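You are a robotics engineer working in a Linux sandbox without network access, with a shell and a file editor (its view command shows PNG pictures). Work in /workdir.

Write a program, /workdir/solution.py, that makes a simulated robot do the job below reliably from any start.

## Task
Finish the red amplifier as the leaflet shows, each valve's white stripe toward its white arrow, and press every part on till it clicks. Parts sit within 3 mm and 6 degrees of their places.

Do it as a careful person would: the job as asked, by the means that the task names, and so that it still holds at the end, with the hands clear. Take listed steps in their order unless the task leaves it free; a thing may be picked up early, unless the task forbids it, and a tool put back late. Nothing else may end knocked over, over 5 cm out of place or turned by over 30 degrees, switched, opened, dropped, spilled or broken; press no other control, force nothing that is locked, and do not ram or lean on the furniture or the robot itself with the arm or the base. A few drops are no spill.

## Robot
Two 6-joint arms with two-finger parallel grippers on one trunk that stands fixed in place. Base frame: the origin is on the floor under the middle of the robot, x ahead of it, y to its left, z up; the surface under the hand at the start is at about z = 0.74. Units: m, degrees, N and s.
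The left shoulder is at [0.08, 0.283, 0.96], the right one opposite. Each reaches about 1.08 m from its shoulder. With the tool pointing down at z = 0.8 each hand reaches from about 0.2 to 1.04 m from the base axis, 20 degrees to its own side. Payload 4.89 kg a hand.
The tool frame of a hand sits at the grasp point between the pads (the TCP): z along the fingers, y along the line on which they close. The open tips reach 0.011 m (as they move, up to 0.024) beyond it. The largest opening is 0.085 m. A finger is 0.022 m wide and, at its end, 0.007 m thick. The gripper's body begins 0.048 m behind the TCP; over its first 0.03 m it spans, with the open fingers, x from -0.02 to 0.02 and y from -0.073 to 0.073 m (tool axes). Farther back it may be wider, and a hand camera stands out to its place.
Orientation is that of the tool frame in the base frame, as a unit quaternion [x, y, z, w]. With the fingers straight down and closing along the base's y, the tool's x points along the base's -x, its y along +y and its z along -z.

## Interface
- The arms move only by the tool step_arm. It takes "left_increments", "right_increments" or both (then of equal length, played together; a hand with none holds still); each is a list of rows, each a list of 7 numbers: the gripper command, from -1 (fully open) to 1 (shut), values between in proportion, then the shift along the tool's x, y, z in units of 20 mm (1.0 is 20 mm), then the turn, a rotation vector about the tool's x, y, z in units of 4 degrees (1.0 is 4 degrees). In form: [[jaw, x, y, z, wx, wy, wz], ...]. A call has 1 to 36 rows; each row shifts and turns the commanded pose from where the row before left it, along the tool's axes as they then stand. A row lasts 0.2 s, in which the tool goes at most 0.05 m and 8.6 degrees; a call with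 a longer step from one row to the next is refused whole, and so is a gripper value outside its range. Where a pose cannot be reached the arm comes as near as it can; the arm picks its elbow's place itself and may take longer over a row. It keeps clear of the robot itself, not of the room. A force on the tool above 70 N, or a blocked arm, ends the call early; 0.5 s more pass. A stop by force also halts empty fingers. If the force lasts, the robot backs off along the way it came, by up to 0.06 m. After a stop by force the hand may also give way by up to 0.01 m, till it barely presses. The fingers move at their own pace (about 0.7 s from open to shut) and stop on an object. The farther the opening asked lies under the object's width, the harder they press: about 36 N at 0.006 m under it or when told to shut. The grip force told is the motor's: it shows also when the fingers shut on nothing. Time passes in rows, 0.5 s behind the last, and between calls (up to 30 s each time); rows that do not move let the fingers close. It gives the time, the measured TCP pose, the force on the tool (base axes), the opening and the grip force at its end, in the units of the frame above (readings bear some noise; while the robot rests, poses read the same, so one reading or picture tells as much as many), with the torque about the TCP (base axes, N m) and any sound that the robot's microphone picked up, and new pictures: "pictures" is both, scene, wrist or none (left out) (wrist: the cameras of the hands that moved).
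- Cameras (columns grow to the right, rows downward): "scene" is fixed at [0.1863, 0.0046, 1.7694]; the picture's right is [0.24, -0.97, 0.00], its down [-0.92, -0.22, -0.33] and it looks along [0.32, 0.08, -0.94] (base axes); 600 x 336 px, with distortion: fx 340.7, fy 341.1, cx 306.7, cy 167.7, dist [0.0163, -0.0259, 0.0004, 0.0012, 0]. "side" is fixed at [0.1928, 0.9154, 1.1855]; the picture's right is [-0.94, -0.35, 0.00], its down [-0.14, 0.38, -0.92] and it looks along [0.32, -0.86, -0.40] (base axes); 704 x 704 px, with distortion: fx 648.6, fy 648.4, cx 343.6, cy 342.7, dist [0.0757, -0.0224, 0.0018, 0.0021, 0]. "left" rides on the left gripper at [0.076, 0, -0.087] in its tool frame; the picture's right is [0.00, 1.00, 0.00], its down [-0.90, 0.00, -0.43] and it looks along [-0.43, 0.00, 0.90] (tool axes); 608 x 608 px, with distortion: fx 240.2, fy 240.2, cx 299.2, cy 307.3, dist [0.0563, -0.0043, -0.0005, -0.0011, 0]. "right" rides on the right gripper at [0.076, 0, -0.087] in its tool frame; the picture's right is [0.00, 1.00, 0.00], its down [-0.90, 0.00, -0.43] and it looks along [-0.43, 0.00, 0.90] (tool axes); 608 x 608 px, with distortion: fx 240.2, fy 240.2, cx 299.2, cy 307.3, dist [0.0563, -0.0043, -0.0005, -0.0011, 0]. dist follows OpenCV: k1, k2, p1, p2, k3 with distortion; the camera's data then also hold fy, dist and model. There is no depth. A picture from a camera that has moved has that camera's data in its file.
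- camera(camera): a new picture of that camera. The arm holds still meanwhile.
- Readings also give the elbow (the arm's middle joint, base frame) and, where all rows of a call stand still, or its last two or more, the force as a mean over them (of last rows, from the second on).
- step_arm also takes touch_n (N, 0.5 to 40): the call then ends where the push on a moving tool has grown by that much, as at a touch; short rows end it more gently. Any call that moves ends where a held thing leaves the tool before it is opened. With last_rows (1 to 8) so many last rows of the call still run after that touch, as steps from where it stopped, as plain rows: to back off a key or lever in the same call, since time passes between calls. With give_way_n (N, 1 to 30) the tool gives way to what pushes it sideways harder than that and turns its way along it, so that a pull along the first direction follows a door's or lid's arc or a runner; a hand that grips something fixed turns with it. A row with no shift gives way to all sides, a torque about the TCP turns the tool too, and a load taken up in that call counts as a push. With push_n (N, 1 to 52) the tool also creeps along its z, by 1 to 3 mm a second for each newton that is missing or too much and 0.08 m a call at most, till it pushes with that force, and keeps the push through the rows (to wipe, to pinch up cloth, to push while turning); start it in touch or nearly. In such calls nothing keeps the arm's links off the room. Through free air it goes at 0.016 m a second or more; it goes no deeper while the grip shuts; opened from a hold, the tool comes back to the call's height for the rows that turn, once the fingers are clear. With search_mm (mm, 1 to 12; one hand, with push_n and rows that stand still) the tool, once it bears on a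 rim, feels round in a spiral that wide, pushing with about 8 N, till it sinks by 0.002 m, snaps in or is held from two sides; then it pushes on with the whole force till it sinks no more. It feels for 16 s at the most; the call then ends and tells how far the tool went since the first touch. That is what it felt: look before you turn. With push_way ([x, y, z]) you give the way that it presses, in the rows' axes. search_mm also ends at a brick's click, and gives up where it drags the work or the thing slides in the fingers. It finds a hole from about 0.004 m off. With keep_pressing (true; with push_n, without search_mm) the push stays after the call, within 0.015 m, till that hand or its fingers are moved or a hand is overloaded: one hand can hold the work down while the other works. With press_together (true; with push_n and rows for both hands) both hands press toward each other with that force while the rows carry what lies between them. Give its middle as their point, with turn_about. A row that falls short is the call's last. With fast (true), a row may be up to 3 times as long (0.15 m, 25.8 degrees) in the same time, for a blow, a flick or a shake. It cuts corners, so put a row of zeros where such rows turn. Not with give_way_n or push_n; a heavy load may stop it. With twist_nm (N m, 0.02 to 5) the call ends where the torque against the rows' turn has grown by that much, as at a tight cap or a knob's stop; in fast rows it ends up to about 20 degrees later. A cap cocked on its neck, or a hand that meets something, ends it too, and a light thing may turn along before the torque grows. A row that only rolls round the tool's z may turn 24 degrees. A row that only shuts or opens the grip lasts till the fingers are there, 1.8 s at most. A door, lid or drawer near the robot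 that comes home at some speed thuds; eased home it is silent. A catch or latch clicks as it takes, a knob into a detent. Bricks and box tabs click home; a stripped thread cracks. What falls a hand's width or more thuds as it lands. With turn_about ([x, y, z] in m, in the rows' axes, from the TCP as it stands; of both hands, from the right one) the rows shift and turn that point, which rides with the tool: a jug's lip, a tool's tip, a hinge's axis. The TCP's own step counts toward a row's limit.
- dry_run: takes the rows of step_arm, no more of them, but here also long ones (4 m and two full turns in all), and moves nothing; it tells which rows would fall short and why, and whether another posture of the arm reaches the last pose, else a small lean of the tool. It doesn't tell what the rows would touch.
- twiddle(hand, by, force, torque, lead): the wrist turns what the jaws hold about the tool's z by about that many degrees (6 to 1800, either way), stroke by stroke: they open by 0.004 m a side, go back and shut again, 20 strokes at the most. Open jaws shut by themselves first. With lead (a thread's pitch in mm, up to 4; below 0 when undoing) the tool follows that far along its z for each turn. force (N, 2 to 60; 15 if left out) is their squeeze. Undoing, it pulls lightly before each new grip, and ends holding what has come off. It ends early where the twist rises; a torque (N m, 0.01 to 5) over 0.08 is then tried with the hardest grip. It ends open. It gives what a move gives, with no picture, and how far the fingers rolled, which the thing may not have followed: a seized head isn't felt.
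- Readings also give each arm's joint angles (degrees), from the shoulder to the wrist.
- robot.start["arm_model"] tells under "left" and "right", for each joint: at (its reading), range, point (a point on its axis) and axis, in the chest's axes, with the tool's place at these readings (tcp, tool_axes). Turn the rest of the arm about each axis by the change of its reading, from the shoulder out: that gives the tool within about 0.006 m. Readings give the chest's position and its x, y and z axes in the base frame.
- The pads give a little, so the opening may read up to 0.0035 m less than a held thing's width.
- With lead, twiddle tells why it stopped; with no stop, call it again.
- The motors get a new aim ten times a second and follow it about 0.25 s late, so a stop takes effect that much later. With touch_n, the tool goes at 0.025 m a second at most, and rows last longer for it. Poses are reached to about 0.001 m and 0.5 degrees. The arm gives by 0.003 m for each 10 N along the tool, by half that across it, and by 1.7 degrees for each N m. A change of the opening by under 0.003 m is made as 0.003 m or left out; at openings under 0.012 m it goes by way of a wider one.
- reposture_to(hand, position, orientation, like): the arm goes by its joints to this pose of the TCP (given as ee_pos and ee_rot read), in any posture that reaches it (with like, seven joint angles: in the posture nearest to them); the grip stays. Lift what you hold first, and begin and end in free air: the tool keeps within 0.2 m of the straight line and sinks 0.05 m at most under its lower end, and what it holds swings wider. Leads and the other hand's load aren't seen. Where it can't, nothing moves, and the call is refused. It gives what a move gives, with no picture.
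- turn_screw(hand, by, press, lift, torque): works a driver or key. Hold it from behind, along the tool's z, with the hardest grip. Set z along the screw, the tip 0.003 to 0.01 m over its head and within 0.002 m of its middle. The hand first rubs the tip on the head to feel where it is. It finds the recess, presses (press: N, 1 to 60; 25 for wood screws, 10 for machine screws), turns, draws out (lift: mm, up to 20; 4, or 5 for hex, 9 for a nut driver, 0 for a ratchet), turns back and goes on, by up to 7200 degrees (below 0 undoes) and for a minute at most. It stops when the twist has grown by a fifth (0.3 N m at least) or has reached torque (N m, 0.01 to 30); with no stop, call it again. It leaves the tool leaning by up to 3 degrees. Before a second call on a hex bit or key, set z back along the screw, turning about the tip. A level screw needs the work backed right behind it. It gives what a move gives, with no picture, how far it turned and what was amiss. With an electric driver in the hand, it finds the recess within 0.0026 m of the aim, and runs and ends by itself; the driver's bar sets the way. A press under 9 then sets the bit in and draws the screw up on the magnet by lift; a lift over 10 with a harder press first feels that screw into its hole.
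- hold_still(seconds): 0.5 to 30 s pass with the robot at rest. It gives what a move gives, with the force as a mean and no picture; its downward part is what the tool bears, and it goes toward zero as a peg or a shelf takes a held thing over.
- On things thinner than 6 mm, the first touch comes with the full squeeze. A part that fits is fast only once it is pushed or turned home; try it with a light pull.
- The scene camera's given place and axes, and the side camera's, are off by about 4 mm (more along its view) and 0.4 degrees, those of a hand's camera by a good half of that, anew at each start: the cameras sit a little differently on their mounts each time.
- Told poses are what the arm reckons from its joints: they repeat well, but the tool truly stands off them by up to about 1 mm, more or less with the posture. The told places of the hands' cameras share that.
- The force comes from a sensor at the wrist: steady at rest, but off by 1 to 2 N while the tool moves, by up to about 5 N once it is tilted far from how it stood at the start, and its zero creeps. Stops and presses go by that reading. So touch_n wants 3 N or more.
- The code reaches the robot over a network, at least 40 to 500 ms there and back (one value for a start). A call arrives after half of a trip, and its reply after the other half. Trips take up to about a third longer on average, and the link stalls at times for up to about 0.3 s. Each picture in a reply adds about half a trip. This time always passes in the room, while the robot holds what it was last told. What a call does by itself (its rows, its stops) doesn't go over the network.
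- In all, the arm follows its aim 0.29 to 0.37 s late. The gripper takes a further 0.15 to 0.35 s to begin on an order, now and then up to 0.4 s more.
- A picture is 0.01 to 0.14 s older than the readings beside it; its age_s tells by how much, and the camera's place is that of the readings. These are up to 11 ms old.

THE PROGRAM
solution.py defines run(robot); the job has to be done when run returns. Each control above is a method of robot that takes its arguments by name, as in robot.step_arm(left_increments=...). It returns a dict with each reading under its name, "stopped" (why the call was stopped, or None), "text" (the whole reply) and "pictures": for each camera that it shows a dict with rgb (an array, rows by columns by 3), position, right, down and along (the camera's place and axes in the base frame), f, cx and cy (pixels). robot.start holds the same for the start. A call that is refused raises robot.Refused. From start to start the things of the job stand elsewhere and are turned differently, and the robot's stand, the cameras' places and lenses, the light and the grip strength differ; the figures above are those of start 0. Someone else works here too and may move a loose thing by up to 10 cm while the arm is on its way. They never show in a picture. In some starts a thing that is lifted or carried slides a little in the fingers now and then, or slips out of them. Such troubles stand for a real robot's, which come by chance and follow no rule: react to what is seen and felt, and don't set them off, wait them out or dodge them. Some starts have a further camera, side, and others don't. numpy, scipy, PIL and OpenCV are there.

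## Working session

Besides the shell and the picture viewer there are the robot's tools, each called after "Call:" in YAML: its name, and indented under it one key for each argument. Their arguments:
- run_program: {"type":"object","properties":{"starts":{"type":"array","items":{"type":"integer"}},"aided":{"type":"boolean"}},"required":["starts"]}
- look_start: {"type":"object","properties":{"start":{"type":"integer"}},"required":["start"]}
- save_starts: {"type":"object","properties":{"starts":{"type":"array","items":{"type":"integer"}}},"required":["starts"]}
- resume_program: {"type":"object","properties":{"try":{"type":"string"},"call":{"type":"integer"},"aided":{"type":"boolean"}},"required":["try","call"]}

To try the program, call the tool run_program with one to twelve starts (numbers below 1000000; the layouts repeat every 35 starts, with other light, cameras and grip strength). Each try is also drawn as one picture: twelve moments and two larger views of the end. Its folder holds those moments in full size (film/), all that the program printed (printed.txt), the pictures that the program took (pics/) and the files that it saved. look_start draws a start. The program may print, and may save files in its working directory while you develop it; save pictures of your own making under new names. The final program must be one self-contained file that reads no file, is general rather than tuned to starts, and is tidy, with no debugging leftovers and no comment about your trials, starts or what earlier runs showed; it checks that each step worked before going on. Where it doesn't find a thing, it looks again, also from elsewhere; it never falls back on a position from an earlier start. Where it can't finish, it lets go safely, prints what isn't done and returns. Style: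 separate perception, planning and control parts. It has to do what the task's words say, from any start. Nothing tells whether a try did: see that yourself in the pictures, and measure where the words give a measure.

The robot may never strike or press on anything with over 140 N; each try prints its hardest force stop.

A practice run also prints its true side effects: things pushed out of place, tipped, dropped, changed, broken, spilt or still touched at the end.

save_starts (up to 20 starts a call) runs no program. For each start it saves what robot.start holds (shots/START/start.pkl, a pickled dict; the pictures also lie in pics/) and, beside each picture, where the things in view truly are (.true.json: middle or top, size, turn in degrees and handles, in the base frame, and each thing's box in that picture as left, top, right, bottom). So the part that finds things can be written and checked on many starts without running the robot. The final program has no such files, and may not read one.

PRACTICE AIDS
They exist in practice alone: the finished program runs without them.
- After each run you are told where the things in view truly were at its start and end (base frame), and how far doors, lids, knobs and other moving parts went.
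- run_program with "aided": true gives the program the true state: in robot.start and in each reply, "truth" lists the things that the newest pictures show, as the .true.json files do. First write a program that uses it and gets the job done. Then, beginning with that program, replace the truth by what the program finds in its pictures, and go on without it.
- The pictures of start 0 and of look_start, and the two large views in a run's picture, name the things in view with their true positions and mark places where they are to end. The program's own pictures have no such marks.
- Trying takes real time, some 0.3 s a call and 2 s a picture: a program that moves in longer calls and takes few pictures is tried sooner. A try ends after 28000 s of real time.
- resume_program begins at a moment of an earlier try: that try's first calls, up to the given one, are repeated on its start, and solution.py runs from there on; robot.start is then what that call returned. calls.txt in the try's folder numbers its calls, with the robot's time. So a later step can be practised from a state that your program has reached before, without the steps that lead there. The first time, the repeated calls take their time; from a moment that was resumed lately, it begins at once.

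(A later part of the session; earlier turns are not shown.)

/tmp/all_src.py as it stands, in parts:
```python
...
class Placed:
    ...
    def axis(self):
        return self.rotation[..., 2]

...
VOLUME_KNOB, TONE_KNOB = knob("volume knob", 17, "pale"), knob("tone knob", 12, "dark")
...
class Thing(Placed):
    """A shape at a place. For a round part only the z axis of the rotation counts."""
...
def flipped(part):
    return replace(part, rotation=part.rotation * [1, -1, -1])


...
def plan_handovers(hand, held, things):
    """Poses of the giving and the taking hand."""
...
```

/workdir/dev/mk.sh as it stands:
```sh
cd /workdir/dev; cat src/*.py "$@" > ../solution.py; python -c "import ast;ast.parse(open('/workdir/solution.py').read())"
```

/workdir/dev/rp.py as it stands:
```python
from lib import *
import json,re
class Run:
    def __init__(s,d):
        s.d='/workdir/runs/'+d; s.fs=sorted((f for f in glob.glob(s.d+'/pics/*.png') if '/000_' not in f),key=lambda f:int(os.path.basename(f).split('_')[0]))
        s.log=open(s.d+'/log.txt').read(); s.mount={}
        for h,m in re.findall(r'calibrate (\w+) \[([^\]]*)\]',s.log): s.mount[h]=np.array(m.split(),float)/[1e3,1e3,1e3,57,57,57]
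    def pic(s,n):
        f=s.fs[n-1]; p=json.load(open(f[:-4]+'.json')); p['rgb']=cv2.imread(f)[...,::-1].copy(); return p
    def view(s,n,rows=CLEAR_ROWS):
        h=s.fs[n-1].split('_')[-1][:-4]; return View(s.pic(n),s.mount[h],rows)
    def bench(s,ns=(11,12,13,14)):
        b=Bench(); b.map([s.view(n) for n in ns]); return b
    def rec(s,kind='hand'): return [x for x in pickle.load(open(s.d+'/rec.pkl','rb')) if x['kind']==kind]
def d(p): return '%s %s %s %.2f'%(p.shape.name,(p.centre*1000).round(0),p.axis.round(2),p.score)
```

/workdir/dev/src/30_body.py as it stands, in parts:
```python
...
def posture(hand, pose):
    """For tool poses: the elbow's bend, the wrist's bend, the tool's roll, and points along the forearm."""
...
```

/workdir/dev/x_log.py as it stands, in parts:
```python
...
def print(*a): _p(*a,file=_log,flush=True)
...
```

```bash
cd /workdir; ls runs | tail -8; d=$(ls -d runs/035_*20*); ls $d; grep -n "" $d/log.txt | sed -n '/volume knob/,$p' | cut -c1-220 | head -120
```

```text
033_start7
034_start12
035_start14
035_start15
035_start16
035_start20
035_start21
035_start22
calls.txt
film
film.png
log.txt
pics
printed.txt
rec.pkl
solution.py
85:  [632-645 p104 t1344] search volume knob 0 tone knob 0.48 | volume knob 0.45 | jack adapter 0.44
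86:  [645-655 p107 t1371] look_closely right volume knob [ 390.7 -145.3  754.4] [-0.48  0.04  0.88] 0.63 err [-0.3 -0.3 -0.6] tilt 26 yaw 95.0
87:  [655-667 p107 t1398] pick right grasp w34 o50 m12.8 firm axis [ 0.48 -0.04 -0.88] width 33.1
88:      ! call 669 None stopped in row 4 (right hand): the held thing left the tool; the commanded pose is now the measured one
89:Setback: the right arm was stopped on its way: stopped in row 4 (right hand): the held thing left the tool; the commanded pose is now the measured one.
90:the volume knob slipped out of the right hand
91:  [669-673 p107 t1406] recover 
92:  [673-688 p111 t1428] map_table 1.23 1.05 1.13 1.34 wall 0.993 err [-0.9 -0.9] 0.4
93:  [688-702 p115 t1455] search volume knob 1 jack adapter 0.57 | tone knob 0.53 | volume knob 0.46
94:  [702-713 p118 t1493] look_closely right volume knob [ 364.4 -133.   749. ] [0. 0. 1.] 0.58 err [-0.6 -0.   0. ] tilt 180 yaw 9.0
95:  [713-725 p118 t1522] pick right grasp w34 o50 m14.4 firm axis [ 0.  0. -1.] width 33.9
96:      holes 0.63 0.25
97:  [725-739 p123 t1550] inspect right volume knob [ 0.   0.  19.7] [-0.01 -0.    1.  ] 0.17 x90 err [ 0.2 -0.6 -0.8] tilt 135 yaw -123.0
98:  [739-739 p123 t1550] hand_over None None
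99:      feel 4 True [-1.  -0.   7.6] [-0.  0.  1.]
100:  [739-747 p123 t1578] put_down volume knob [ 739.  -260.1  748.6] [-0. -0. -1.] 0.30
101:  [747-758 p126 t1598] look_closely right volume knob [ 738.7 -259.7  749.1] [-0.02 -0.01 -1.  ] 0.61 err [-0.3  0.3  0.1] tilt 180 yaw -24.0
102:  [758-770 p126 t1627] pick right grasp w34 o50 m14.7 firm axis [-0.02 -0.01 -1.  ] width 33.1
103:      holes 0.25 0.71
104:  [770-784 p131 t1657] inspect right volume knob [-0.7  0.  25. ] [-0.01  0.    1.  ] 0.36 x90 err [-0.2  0.1 -0.8] tilt 136 yaw -148.0
105:      ! call 844 None stopped in row 2 (right hand): the arm was blocked; the commanded pose is now the measured one
106:Setback: the right arm was stopped on its way: stopped in row 2 (right hand): the arm was blocked; the commanded pose is now the measured one.
107:      feel 4 True [-0.6 -0.6  7.9] [-0. -0.  2.]
108:  [849-855 p131 t1782] put_down volume knob [694.4 384.4 748.9] [-0.  0.  1.] 0.30
109:  [844-858 p131 t1787] recover 
110:  [858-874 p135 t1807] map_table 1.23 1.04 1.14 1.34 wall 0.993 err [-0.9 -0.9] 0.4
111:  [874-885 p138 t1833] look_closely left volume knob [694.7 384.6 749. ] [0. 0. 1.] 0.53 err [-0.3 -0.4  0. ] tilt 0 yaw -13.0
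112:  [885-897 p138 t1859] pick left grasp w34 o50 m14.4 firm axis [ 0.  0. -1.] width 33.9
113:      holes -0.01 0.25
114:  [897-911 p143 t1892] inspect left volume knob [-1.   0.  19.5] [ 0.  0. -1.] 0.21 x90 err [0.2 0.3 0. ] tilt 45 yaw 19.0
115:  [915-916 p144 t1905] check_amplifier True 0.77 err [-0.4 -0.4] 0.3
116:  [918-919 p145 t1911] check_amplifier True 0.48 err [-0.4 -0.4] 0.3
117:      feel 4 True [0.1 0.1 8.1] [-0. -0.  0.]
118:      ! call 924 snap 
119:      feel 30.0 False [ 0.7 -0.4  8.3] [-4.  0. 20.]
120:  [911-928 p145 t1927] fit True volume knob
121:The volume knob is fitted.
122:  [928-942 p149 t1945] search tone knob 0 tone knob 0.46 | jack adapter 0.44
123:  [942-952 p152 t1975] look_closely right tone knob [381.8 -93.5 752. ] [0.99 0.17 0.  ] 0.37 err [-0.2  0.5  0. ] tilt 90 yaw 99.0
124:  [952-964 p152 t2004] pick right grasp w24 o40 m15.7 firm axis [ 0. -0. -1.] width 23.0
125:      holes 2.96 -0.04
126:  [964-979 p157 t2032] inspect right tone knob [-13.2   0.   12.1] [ 1.   -0.   -0.09] 0.18 x90 err [-0.  -0.5 -0.9] tilt 41 yaw 70.0
127:  [979-979 p157 t2032] hand_over None None
128:      feel 4 True [-0.5  0.6  9.8] [-0.  0.  0.]
129:  [979-987 p157 t2059] put_down tone knob [ 694.5 -259.4  753.7] [-0.01  1.    0.  ] 0.30
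130:  [987-1000 p160 t2086] look_closely right tone knob [ 694.7 -257.5  752. ] [-0.01  1.    0.  ] 0.50 err [-0.3 -0.5  0. ] tilt 90 yaw 0.0
131:      ! call 1012 None stopped in row 2 (right hand): the held thing left the tool; the commanded pose is now the measured one
132:Setback: the tone knob slipped out of the right hand.
133:  [1012-1015 p160 t2132] recover 
134:  [1015-1030 p164 t2150] map_table 1.17 1.05 1.13 1.34 wall 0.998 err [-0.4 -1.2] 0.3
135:  [1030-1044 p168 t2178] search tone knob 1 jack adapter 0.57 | tone knob 0.55
136:  [1044-1055 p171 t2211] look_closely right tone knob [ 699.3 -310.5  749. ] [0. 0. 1.] 0.58 err [-0.7 -0.5  0. ] tilt 0 yaw 79.0
137:Setback: the right hand missed the tone knob.
138:  [1067-1071 p171 t2246] recover 
139:  [1071-1086 p175 t2266] map_table 1.21 1.05 1.13 1.35 wall 0.993 err [-0.4 -0.5] 0.4
140:  [1086-1098 p179 t2286] search tone knob 2 tone knob 0.54 | jack adapter 0.41
141:  [1098-1108 p182 t2321] look_closely right tone knob [ 617.5 -293.4  749. ] [0. 0. 1.] 0.57 err [-0.5  0.6  0. ] tilt 0 yaw 77.0
142:  [1108-1120 p182 t2348] pick right grasp w24 o40 m14.4 firm axis [ 0.  0. -1.] width 24.2
143:      holes 0.05 0.25
144:  [1120-1134 p187 t2376] inspect right tone knob [ 0.3  0.  19.7] [-0.  0. -1.] 0.14 x90 err [-0.2 -0.5  0.1] tilt 46 yaw -55.0
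145:  [1138-1139 p188 t2390] check_amplifier True 0.76 err [-0.5 -0.2] 0.2
146:  [1141-1142 p189 t2397] check_amplifier True 0.76 err [-0.5 -0.1] 0.3
147:      feel 4 True [-0.2 -0.2  7.7] [ 0. -0. -1.]
148:      ! call 1147 snap 
149:      feel 30.0 False [-0.   0.5  9.8] [-6. -3. 22.]
150:  [1134-1152 p189 t2413] fit True tone knob
151:The tone knob is fitted.
152:  [1152-1163 p192 t2434] look_closely right jack adapter [ 568.8 -170.   779. ] [0. 0. 1.] 0.63 err [-0.2  0.   0. ] tilt 0 yaw -98.0
153:  [1163-1174 p192 t2457] pick right grasp w13 o29 m14.7 firm axis [ 0.  0. -1.] width 12.9
154:  [1177-1178 p193 t2466] check_amplifier True 0.77 err [-0.6 -0. ] 0.3
155:  [1180-1181 p194 t2472] check_amplifier True 0.69 err [-0.5 -0. ] 0.3
156:      feel 4 True [-0.3  0.3 18.8] [-1.  1.  0.]
157:      ! call 1186 snap 
158:      feel 30.0 False [0.  0.2 9.5] [-5. -3. 22.]
159:  [1174-1190 p194 t2490] fit True jack adapter
160:The jack adapter is fitted.
161:  [1190-1193 p194 t2496] recover 
162:SEATED 9 -1,0,1 yaw+1 | -1,-0,1 yaw+0 | 0,-0,1 yaw+2 | -1,0,0 | -1,-0,-0 | 0,-0,-0 | 1,-1,0 | 0,-0,0 | 0,0,0
163:END real 1783 cpu 520 sim 2496 calls 1194 pics 195
```

```bash
cd /workdir; d=runs/035_start20; sed -n '780,860p' $d/calls.txt | cut -c1-230; cat $d/printed.txt
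```

```text
780 1653.5 s step_arm
781 1653.8 s camera
782 1657.4 s step_arm
783 1657.8 s camera
784 1659.7 s camera
785 1662.0 s step_arm
786 1705.7 s dry_run
787 1714.1 s step_arm
788 1716.8 s step_arm
789 1721.8 s step_arm
790 1723.6 s step_arm
791 1724.0 s dry_run
792 1727.1 s step_arm
793 1728.3 s step_arm
794 1729.4 s step_arm
795 1730.6 s step_arm
796 1733.9 s step_arm
797 1735.1 s step_arm
798 1736.3 s step_arm
799 1737.4 s step_arm
800 1739.2 s step_arm
801 1740.7 s step_arm
802 1742.3 s step_arm
803 1743.4 s dry_run
804 1744.8 s step_arm
805 1746.0 s step_arm
806 1754.1 s step_arm
807 1759.1 s step_arm
808 1759.8 s dry_run
809 1763.0 s step_arm
810 1774.6 s step_arm
811 1778.9 s step_arm
812 1780.2 s step_arm
813 1781.7 s step_arm
814 1782.1 s dry_run
815 1784.8 s step_arm
816 1787.3 s step_arm
817 1789.1 s step_arm
818 1789.4 s dry_run
819 1792.2 s step_arm
820 1792.5 s camera
821 1793.2 s dry_run
822 1796.2 s step_arm
823 1796.5 s camera
824 1798.3 s step_arm
825 1798.7 s dry_run
826 1800.9 s step_arm
827 1801.3 s dry_run
828 1804.2 s step_arm
829 1804.5 s camera
830 1805.1 s dry_run
831 1807.3 s step_arm
832 1807.6 s camera
833 1816.3 s dry_run
834 1818.5 s step_arm
835 1818.9 s dry_run
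836 1822.5 s step_arm
837 1822.9 s camera
838 1824.1 s dry_run
839 1828.4 s step_arm
840 1828.7 s camera
841 1829.8 s dry_run
842 1832.6 s step_arm
843 1832.9 s camera
844 1838.8 s dry_run
845 1843.8 s step_arm
846 1845.6 s step_arm
847 1848.2 s step_arm
848 1849.3 s step_arm
849 1850.5 s step_arm
850 1853.0 s step_arm
851 1854.2 s step_arm
852 1855.3 s step_arm
853 1856.5 s step_arm
854 1858.0 s step_arm
855 1859.4 s step_arm
856 1860.0 s dry_run
857 1870.5 s step_arm
858 1874.7 s step_arm
859 1875.1 s dry_run
860 1878.8 s step_arm
```

```bash
cd /workdir; cat dev/x6.py; cat dev/t58.py; ls runs/035_start20/film runs/035_start20/pics | head -40
```

```text
np.set_printoptions(precision=4, suppress=True, linewidth=200)
def run(robot):
    print(robot.start['text'][:900])
    job=Job(robot); R=job.arms['right']; L=job.arms['left']; p=R.pose
    print(p.centre,p.rotation.T)
    R.look(); robot.camera(camera='scene')
    for b in (180,130):
        g=viewing_pose(p.centre+[0,0,0.02],direction(b,62),0.24,direction(b+90)); 
        for spin in (0,90,180,270):
            g=viewing_pose(p.centre+[0,0,0.02],direction(b,62),0.24,direction(b+spin+1))
            if g.centre[2]>0.87 and reach_margin('left',g)>0:
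                try: L.travel([g],[Balls(p,R.balls)]); L.look(); break
                except Setback as e: print(e)
    R.play(R.path([p.ahead(0.005)],0.002),touch_n=8); print(R.reply['text'][:900])
from rp import *
import time
r=Run('028_start32'); b=r.bench()
for sh in (VOLUME_KNOB,TONE_KNOB,SHORT_SHIELD,TALL_SHIELD,SHORT_VALVE,TALL_VALVE,JACK):
    t=time.time(); poses,w,worth,firm=side_grasps(sh); print(sh.name,len(firm),firm.sum(),'%.1fs'%(time.time()-t))
    k=Thing(sh,np.zeros(3),np.eye(3))
    seen=set(); zero=0
    for i in np.argsort(-worth):
        if not firm[i]: continue
        held=poses[i].inverse()@k
        key=tuple((held.centre*1000).round())+tuple(held.axis.round(1))
        if key in seen: continue
        seen.add(key)
        n=len(list(islice(plan_handovers('left',held,b.things),2))); zero+=n==0
        if (n==0 and zero<3 or len(seen)<6): print('  %.1f'%worth[i],(held.centre*1000).round(1),held.axis.round(2),n,'%.1f'%(second_grips(held)[1]*1000))
        if len(seen)>40: break
    print('  zero',zero,'of',len(seen))
runs/035_start20/film:
00_0s.png
01_57s.png
02_110s.png
03_255s.png
04_409s.png
05_635s.png
06_926s.png
07_1143s.png
08_1406s.png
09_1828s.png
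10_2250s.png
11_2496s.png

runs/035_start20/pics:
000_left.json
000_left.png
000_right.json
000_right.png
000_scene.json
000_scene.png
000_side.json
000_side.png
006_left.json
006_left.png
009_left.json
009_left.png
015_right.json
015_right.png
019_right.json
019_right.png
026_left.json
026_left.png
029_left.json
029_left.png
033_left.json
033_left.png
040_right.json
040_right.png
043_right.json
```

```bash
cd /workdir/dev; cat rp.py; cat env.sh; ls ../runs/035_start20/pics | tr '\n' ' ' | cut -c1-3000 | grep -o "7[5-9][0-9]_[a-z]*.png"
```

```text
from lib import *
import json,re
class Run:
    def __init__(s,d):
        s.d='/workdir/runs/'+d; s.fs=sorted((f for f in glob.glob(s.d+'/pics/*.png') if '/000_' not in f),key=lambda f:int(os.path.basename(f).split('_')[0]))
        s.log=open(s.d+'/log.txt').read(); s.mount={}
        for h,m in re.findall(r'calibrate (\w+) \[([^\]]*)\]',s.log): s.mount[h]=np.array(m.split(),float)/[1e3,1e3,1e3,57,57,57]
    def pic(s,n):
        f=s.fs[n-1]; p=json.load(open(f[:-4]+'.json')); p['rgb']=cv2.imread(f)[...,::-1].copy(); return p
    def view(s,n,rows=CLEAR_ROWS):
        h=s.fs[n-1].split('_')[-1][:-4]; return View(s.pic(n),s.mount[h],rows)
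    def bench(s,ns=(11,12,13,14)):
        b=Bench(); b.map([s.view(n) for n in ns]); return b
    def rec(s,kind='hand'): return [x for x in pickle.load(open(s.d+'/rec.pkl','rb')) if x['kind']==kind]
def d(p): return '%s %s %s %.2f'%(p.shape.name,(p.centre*1000).round(0),p.axis.round(2),p.score)
export OMP_NUM_THREADS=1 OPENBLAS_NUM_THREADS=1 MALLOC_TRIM_THRESHOLD_=2000000000 MALLOC_MMAP_THRESHOLD_=1000000000
```

```bash
cd /workdir/dev; . ./env.sh; cat lib.py | head -20; cat > t59.py <<'E'
from rp import *
r=Run('035_start20'); b=r.bench()
rec=[x for x in r.rec() if x['out'][0]=='volume knob']
for x in rec: print(x['out'][1]*1000,x['out'][2][:,2])
x=rec[1]; held=Thing(VOLUME_KNOB,x['out'][1],x['out'][2])
if held.axis[2]<0: held=flipped(held)
print(held.centre,held.axis)
plans=list(islice(plan_handovers('right',held,b.things),8))
for g,t in plans:
    print(g.centre,g.axis.round(2),np.round(posture('right',g)[:3]),'|',t.centre,t.axis.round(2),np.round(posture('left',t)[:3]))
E
python t59.py
```

```text
import glob
_src=''.join(open(f).read() for f in sorted(glob.glob('/workdir/dev/src/*.py')))
open('/tmp/all_src.py','w').write(_src)
exec(compile(_src,'/tmp/all_src.py','exec'))
from ds import *
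import time
def bgr(v): return np.ascontiguousarray(np.clip(v.rgb[...,::-1],0,255).astype(np.uint8))
def show_field(f):
    h=(np.degrees(np.arctan2(f[...,1],f[...,0]))%360/2).astype(np.uint8); m=np.clip(np.hypot(f[...,0],f[...,1])*255,0,255).astype(np.uint8)
    return cv2.cvtColor(np.dstack([h,h*0+170,m]),cv2.COLOR_HSV2BGR)
CAL=pickle.load(open('/workdir/dev/calib.pkl','rb'))
def views(n,M,hand,prefix): return [View(picture(m),CAL[n,m['hand']][2]) for m in sel(M,hand,prefix)]
def plane(v,o,ex,ey,w,h,res):
    u=np.arange(-w/2,w/2+1e-9,res); t=np.arange(h/2,-h/2-1e-9,-res)
    px=v.project(np.asarray(o)+u[None,:,None]*ex+t[:,None,None]*ey); m=px.real.astype('f4'),px.imag.astype('f4')
    return cv2.remap(v.rgb[...,::-1].copy(),*m,cv2.INTER_CUBIC),cv2.remap(v.valid,*m,cv2.INTER_LINEAR)
def fixtures(n): return [Thing(s,*p) for s,p in zip((AMPLIFIER,LEAFLET,VALVE_BOARD,KNOB_BOARD),pickle.load(open('/workdir/dev/fix.pkl','rb'))[n])]
TN={'short valve':SHORT_VALVE,'tall valve':TALL_VALVE,'short valve shield':SHORT_SHIELD,'tall valve shield':TALL_SHIELD,'volume knob':VOLUME_KNOB,'tone knob':TONE_KNOB,'jack adapter':JACK}
def draw(im,v,t,col=(0,255,0),k=1):
    R=frame(t.axis,v.eye-t.centre+1e-6) if t.shape.radius else t.rotation
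[ 0.0045  0.     19.6972] [ 0.0093  0.     -1.    ]
[-0.7352  0.     24.974 ] [-0.0059  0.      1.    ]
[-0.9606  0.     19.5015] [ 0.004  0.    -1.   ]
[-0.0007  0.      0.025 ] [-0.0059  0.      1.    ]
[ 0.48   -0.1172  1.0119] [0.   0.71 0.7 ] [99. 45. 91.] | [ 0.48   -0.0831  1.0469] [-0.   -0.71 -0.71] [108.  50.  32.]
[ 0.48   -0.1172  1.0119] [0.   0.71 0.7 ] [99. 45. 91.] | [ 0.48   -0.0831  1.0469] [-0.   -0.71 -0.71] [ 108.   50. -148.]
[ 0.4    -0.1172  1.0119] [0.   0.71 0.7 ] [113.  45.  91.] | [ 0.4    -0.0831  1.0469] [-0.   -0.71 -0.71] [118.  51.  37.]
[ 0.4    -0.1172  1.0119] [0.   0.71 0.7 ] [113.  45.  91.] | [ 0.4    -0.0831  1.0469] [-0.   -0.71 -0.71] [ 118.   51. -143.]
[ 0.58   -0.1172  1.0119] [0.   0.71 0.7 ] [79. 45. 91.] | [ 0.58   -0.0831  1.0469] [-0.   -0.71 -0.71] [94. 48. 27.]
[ 0.58   -0.1172  1.0119] [0.   0.71 0.7 ] [79. 45. 91.] | [ 0.58   -0.0831  1.0469] [-0.   -0.71 -0.71] [  94.   48. -153.]
[ 0.4873 -0.1156  1.0119] [-0.3   0.64  0.7 ] [ 85.  49. 122.] | [ 0.4729 -0.0847  1.0469] [ 0.3  -0.64 -0.71] [115.  66.  64.]
[ 0.4873 -0.1156  1.0119] [-0.3   0.64  0.7 ] [ 85.  49. 122.] | [ 0.4729 -0.0847  1.0469] [ 0.3  -0.64 -0.71] [ 115.   66. -116.]
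```

```bash
cd /workdir/dev; cat > x6.py <<'E'
np.set_printoptions(precision=4, suppress=True, linewidth=200)
def run(robot):
    print(robot.start['text'][:1800])
    robot.camera(camera='scene'); robot.camera(camera='side'); robot.camera(camera='right'); robot.camera(camera='left')
E
sh mk.sh x6.py
```

```text
(no output)
```

Call:
resume_program:
  try: "035_start20"
  call: 802
  aided: true

```text
start 20: the program ran to its end; ended at 1744 s after 4 calls; force stops 0; side effects: knob volume is still touched; picture: runs/036_start20/film.png
truly, at the start (base frame, m): headphone amplifier middle [0.497, 0.07, 0.784], turned -104.0 degrees; short valve middle [0.507, 0.344, 0.771], turned -98.0 degrees; tall valve middle [0.628, 0.275, 0.75], turned -31.0 degrees; tall valve middle [0.366, 0.365, 0.75], turned 158.0 degrees; short valve shield middle [0.609, 0.386, 0.763], turned 126.0 degrees; tall valve shield middle [0.407, 0.256, 0.77], turned 87.0 degrees; tall valve shield middle [0.498, 0.309, 0.77], turned 33.0 degrees; volume knob middle [0.391, -0.145, 0.755], turned 95.0 degrees; tone knob middle [0.382, -0.094, 0.752], turned 99.0 degrees; jack adapter middle [0.569, -0.17, 0.779], turned -98.0 degrees; knob board middle [0.5, -0.16, 0.761], turned -98.0 degrees; recorder case middle [0.585, 0.66, 0.749], turned -90.0 degrees; recorder foot joint middle [0.43, 0.58, 0.762], turned -90.0 degrees; amplifier leaflet middle [0.835, 0.036, 0.873], turned -98.0 degrees; recorder head joint middle [0.43, 0.697, 0.763], turned -90.0 degrees; recorder rest middle [0.4, 0.655, 0.746], turned -90.0 degrees
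truly, at the end (base frame, m): headphone amplifier middle [0.497, 0.07, 0.784], turned -104.0 degrees; short valve middle [0.504, 0.069, 0.801], turned -103.0 degrees; tall valve middle [0.488, 0.006, 0.812], turned -102.0 degrees; short valve shield middle [0.504, 0.069, 0.808], turned -120.0 degrees; tall valve shield middle [0.519, 0.131, 0.819], turned -88.0 degrees; tall valve shield middle [0.488, 0.006, 0.819], turned 92.0 degrees; volume knob middle [0.48, -0.1, 1.03], turned -8.0 degrees; tone knob middle [0.382, -0.094, 0.752], turned 99.0 degrees; jack adapter middle [0.569, -0.17, 0.779], turned -98.0 degrees; knob board middle [0.5, -0.16, 0.761], turned -98.0 degrees; amplifier leaflet middle [0.835, 0.036, 0.873], turned -98.0 degrees
time_s: 1742.3
left_ee_pos: [0.4724, -0.0856, 1.0466]
left_ee_rot: [-0.197, 0.903, -0.373, 0.08]
left_ft_force: [-1.0, 0.1, -0.6]
left_wrist_torque: [0.0, -0.12, 0.1]
left_gripper_width: 0.0331
left_grasp_force: 28.9
left_joint angles: [29.8, 9.6, 0.0, 115.2, 163.7, 65.7, 63.1]
left_elbow: [0.1181, 0.3789, 1.3791]
right_ee_pos: [0.5068, -0.1584, 0.9681]
right_ee_rot: [-0.325, 0.208, 0.778, 0.495]
right_ft_force: [-4.1, 6.0, -3.3]
right_wrist_torque: [1.01, 0.71, 0.05]
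right_gripper_width: 0.0683
right_grasp_force: 0.0
right_joint angles: [-3.2, 61.9, 0.0, 82.5, -10.1, 51.1, 127.3]
right_elbow: [0.4352, -0.4342, 1.1601]
right joints allow a turn about the tool's z of: [40.0, -300.0]
the right wrist leant on something, up to 24 N
chest position: [-0.0, 0.0001, 0.96]
chest axes: [[1.0, 0.0, 0.0001], [0.0, 1.0, -0.0001], [-0.0001, 0.0001, 1.0]]
stops so far: 1
stopped in row 2 (right hand): the arm was blocked; the commanded pose is now the measured one
```

```bash
cd /workdir; ls runs/036_start20/pics; python -c "
import cv2,glob,numpy as np
fs=sorted(glob.glob('runs/036_start20/pics/*side.png'))+sorted(glob.glob('runs/036_start20/pics/*scene.png'))
a=cv2.imread([f for f in fs if 'side' in f][-1]); b=cv2.imread([f for f in fs if 'scene' in f][-1]); b=cv2.resize(b,None,fx=704/336*0.8,fy=704/336*0.8); b=cv2.copyMakeBorder(b,0,704-b.shape[0],0,0,0)
cv2.imwrite('/tmp/m.png',np.hstack([a,b]))"; grep -l "leant" runs/*/log.txt runs/*/printed.txt runs/*/calls.txt 2>/dev/null | head
```

```text
865_scene.json
865_scene.png
866_side.json
866_side.png
867_right.json
867_right.png
868_left.json
868_left.png
runs/036_start20/printed.txt
```

View /tmp/m.png

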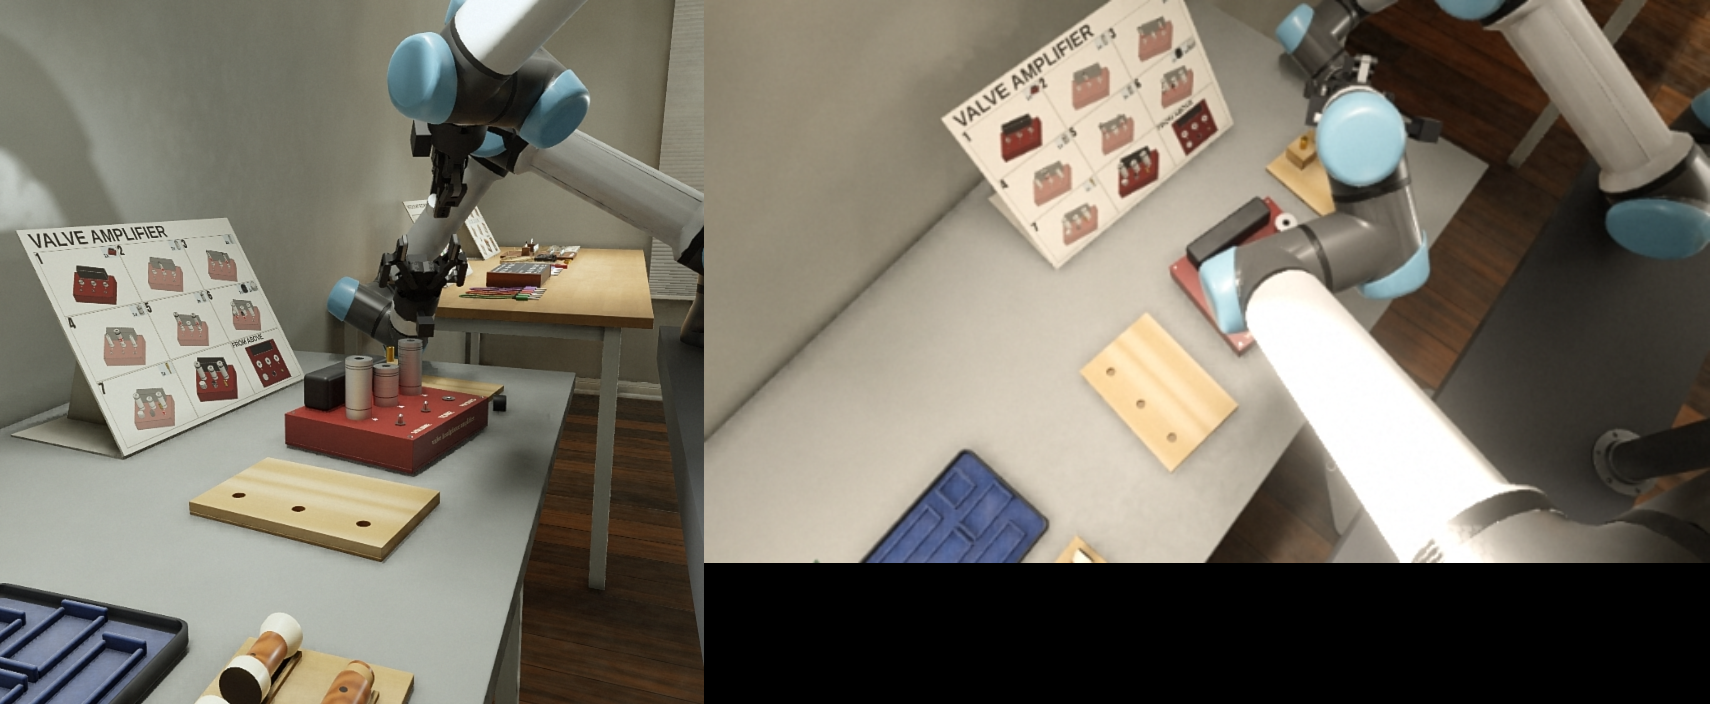

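```bash
cd /workdir/dev; cp -r src src_bak5; cat ed.py; awk 'length>120{print FILENAME": "FNR": "length}' src/*.py; python -m pyflakes --version; python -m pycodestyle --version; python -m black --version; python --version; python -c "import numpy,scipy;print(numpy.__version__,scipy.__version__)"
```

```text
def edit(f,*pairs):
    s=open(f).read()
    for a,b in pairs:
        assert s.count(a)==1,(f,a,s.count(a))
        s=s.replace(a,b)
    open(f,'w').write(s)
def cut(f,a,b,new=''):
    s=open(f).read(); i=s.index(a); j=s.index(b,i); open(f,'w').write(s[:i]+new+s[j:])
src/10_shapes.py: 46: 121
src/20_view.py: 111: 121
src/22_match.py: 206: 124
src/22_match.py: 231: 121
src/24_parts.py: 42: 124
src/24_parts.py: 57: 125
src/26_held.py: 43: 134
src/26_held.py: 82: 123
src/26_held.py: 129: 122
src/26_held.py: 157: 128
src/28_bench.py: 64: 126
src/28_bench.py: 85: 123
src/30_body.py: 49: 121
src/32_grasp.py: 94: 129
src/34_plan.py: 58: 121
src/34_plan.py: 97: 123
src/60_job.py: 92: 128
src/60_job.py: 282: 122
src/60_job.py: 327: 122
Python 3.13.15
2.3.5 1.16.1
python3.13: No module named pyflakes
python3.13: No module named pycodestyle
python3.13: No module named black
```

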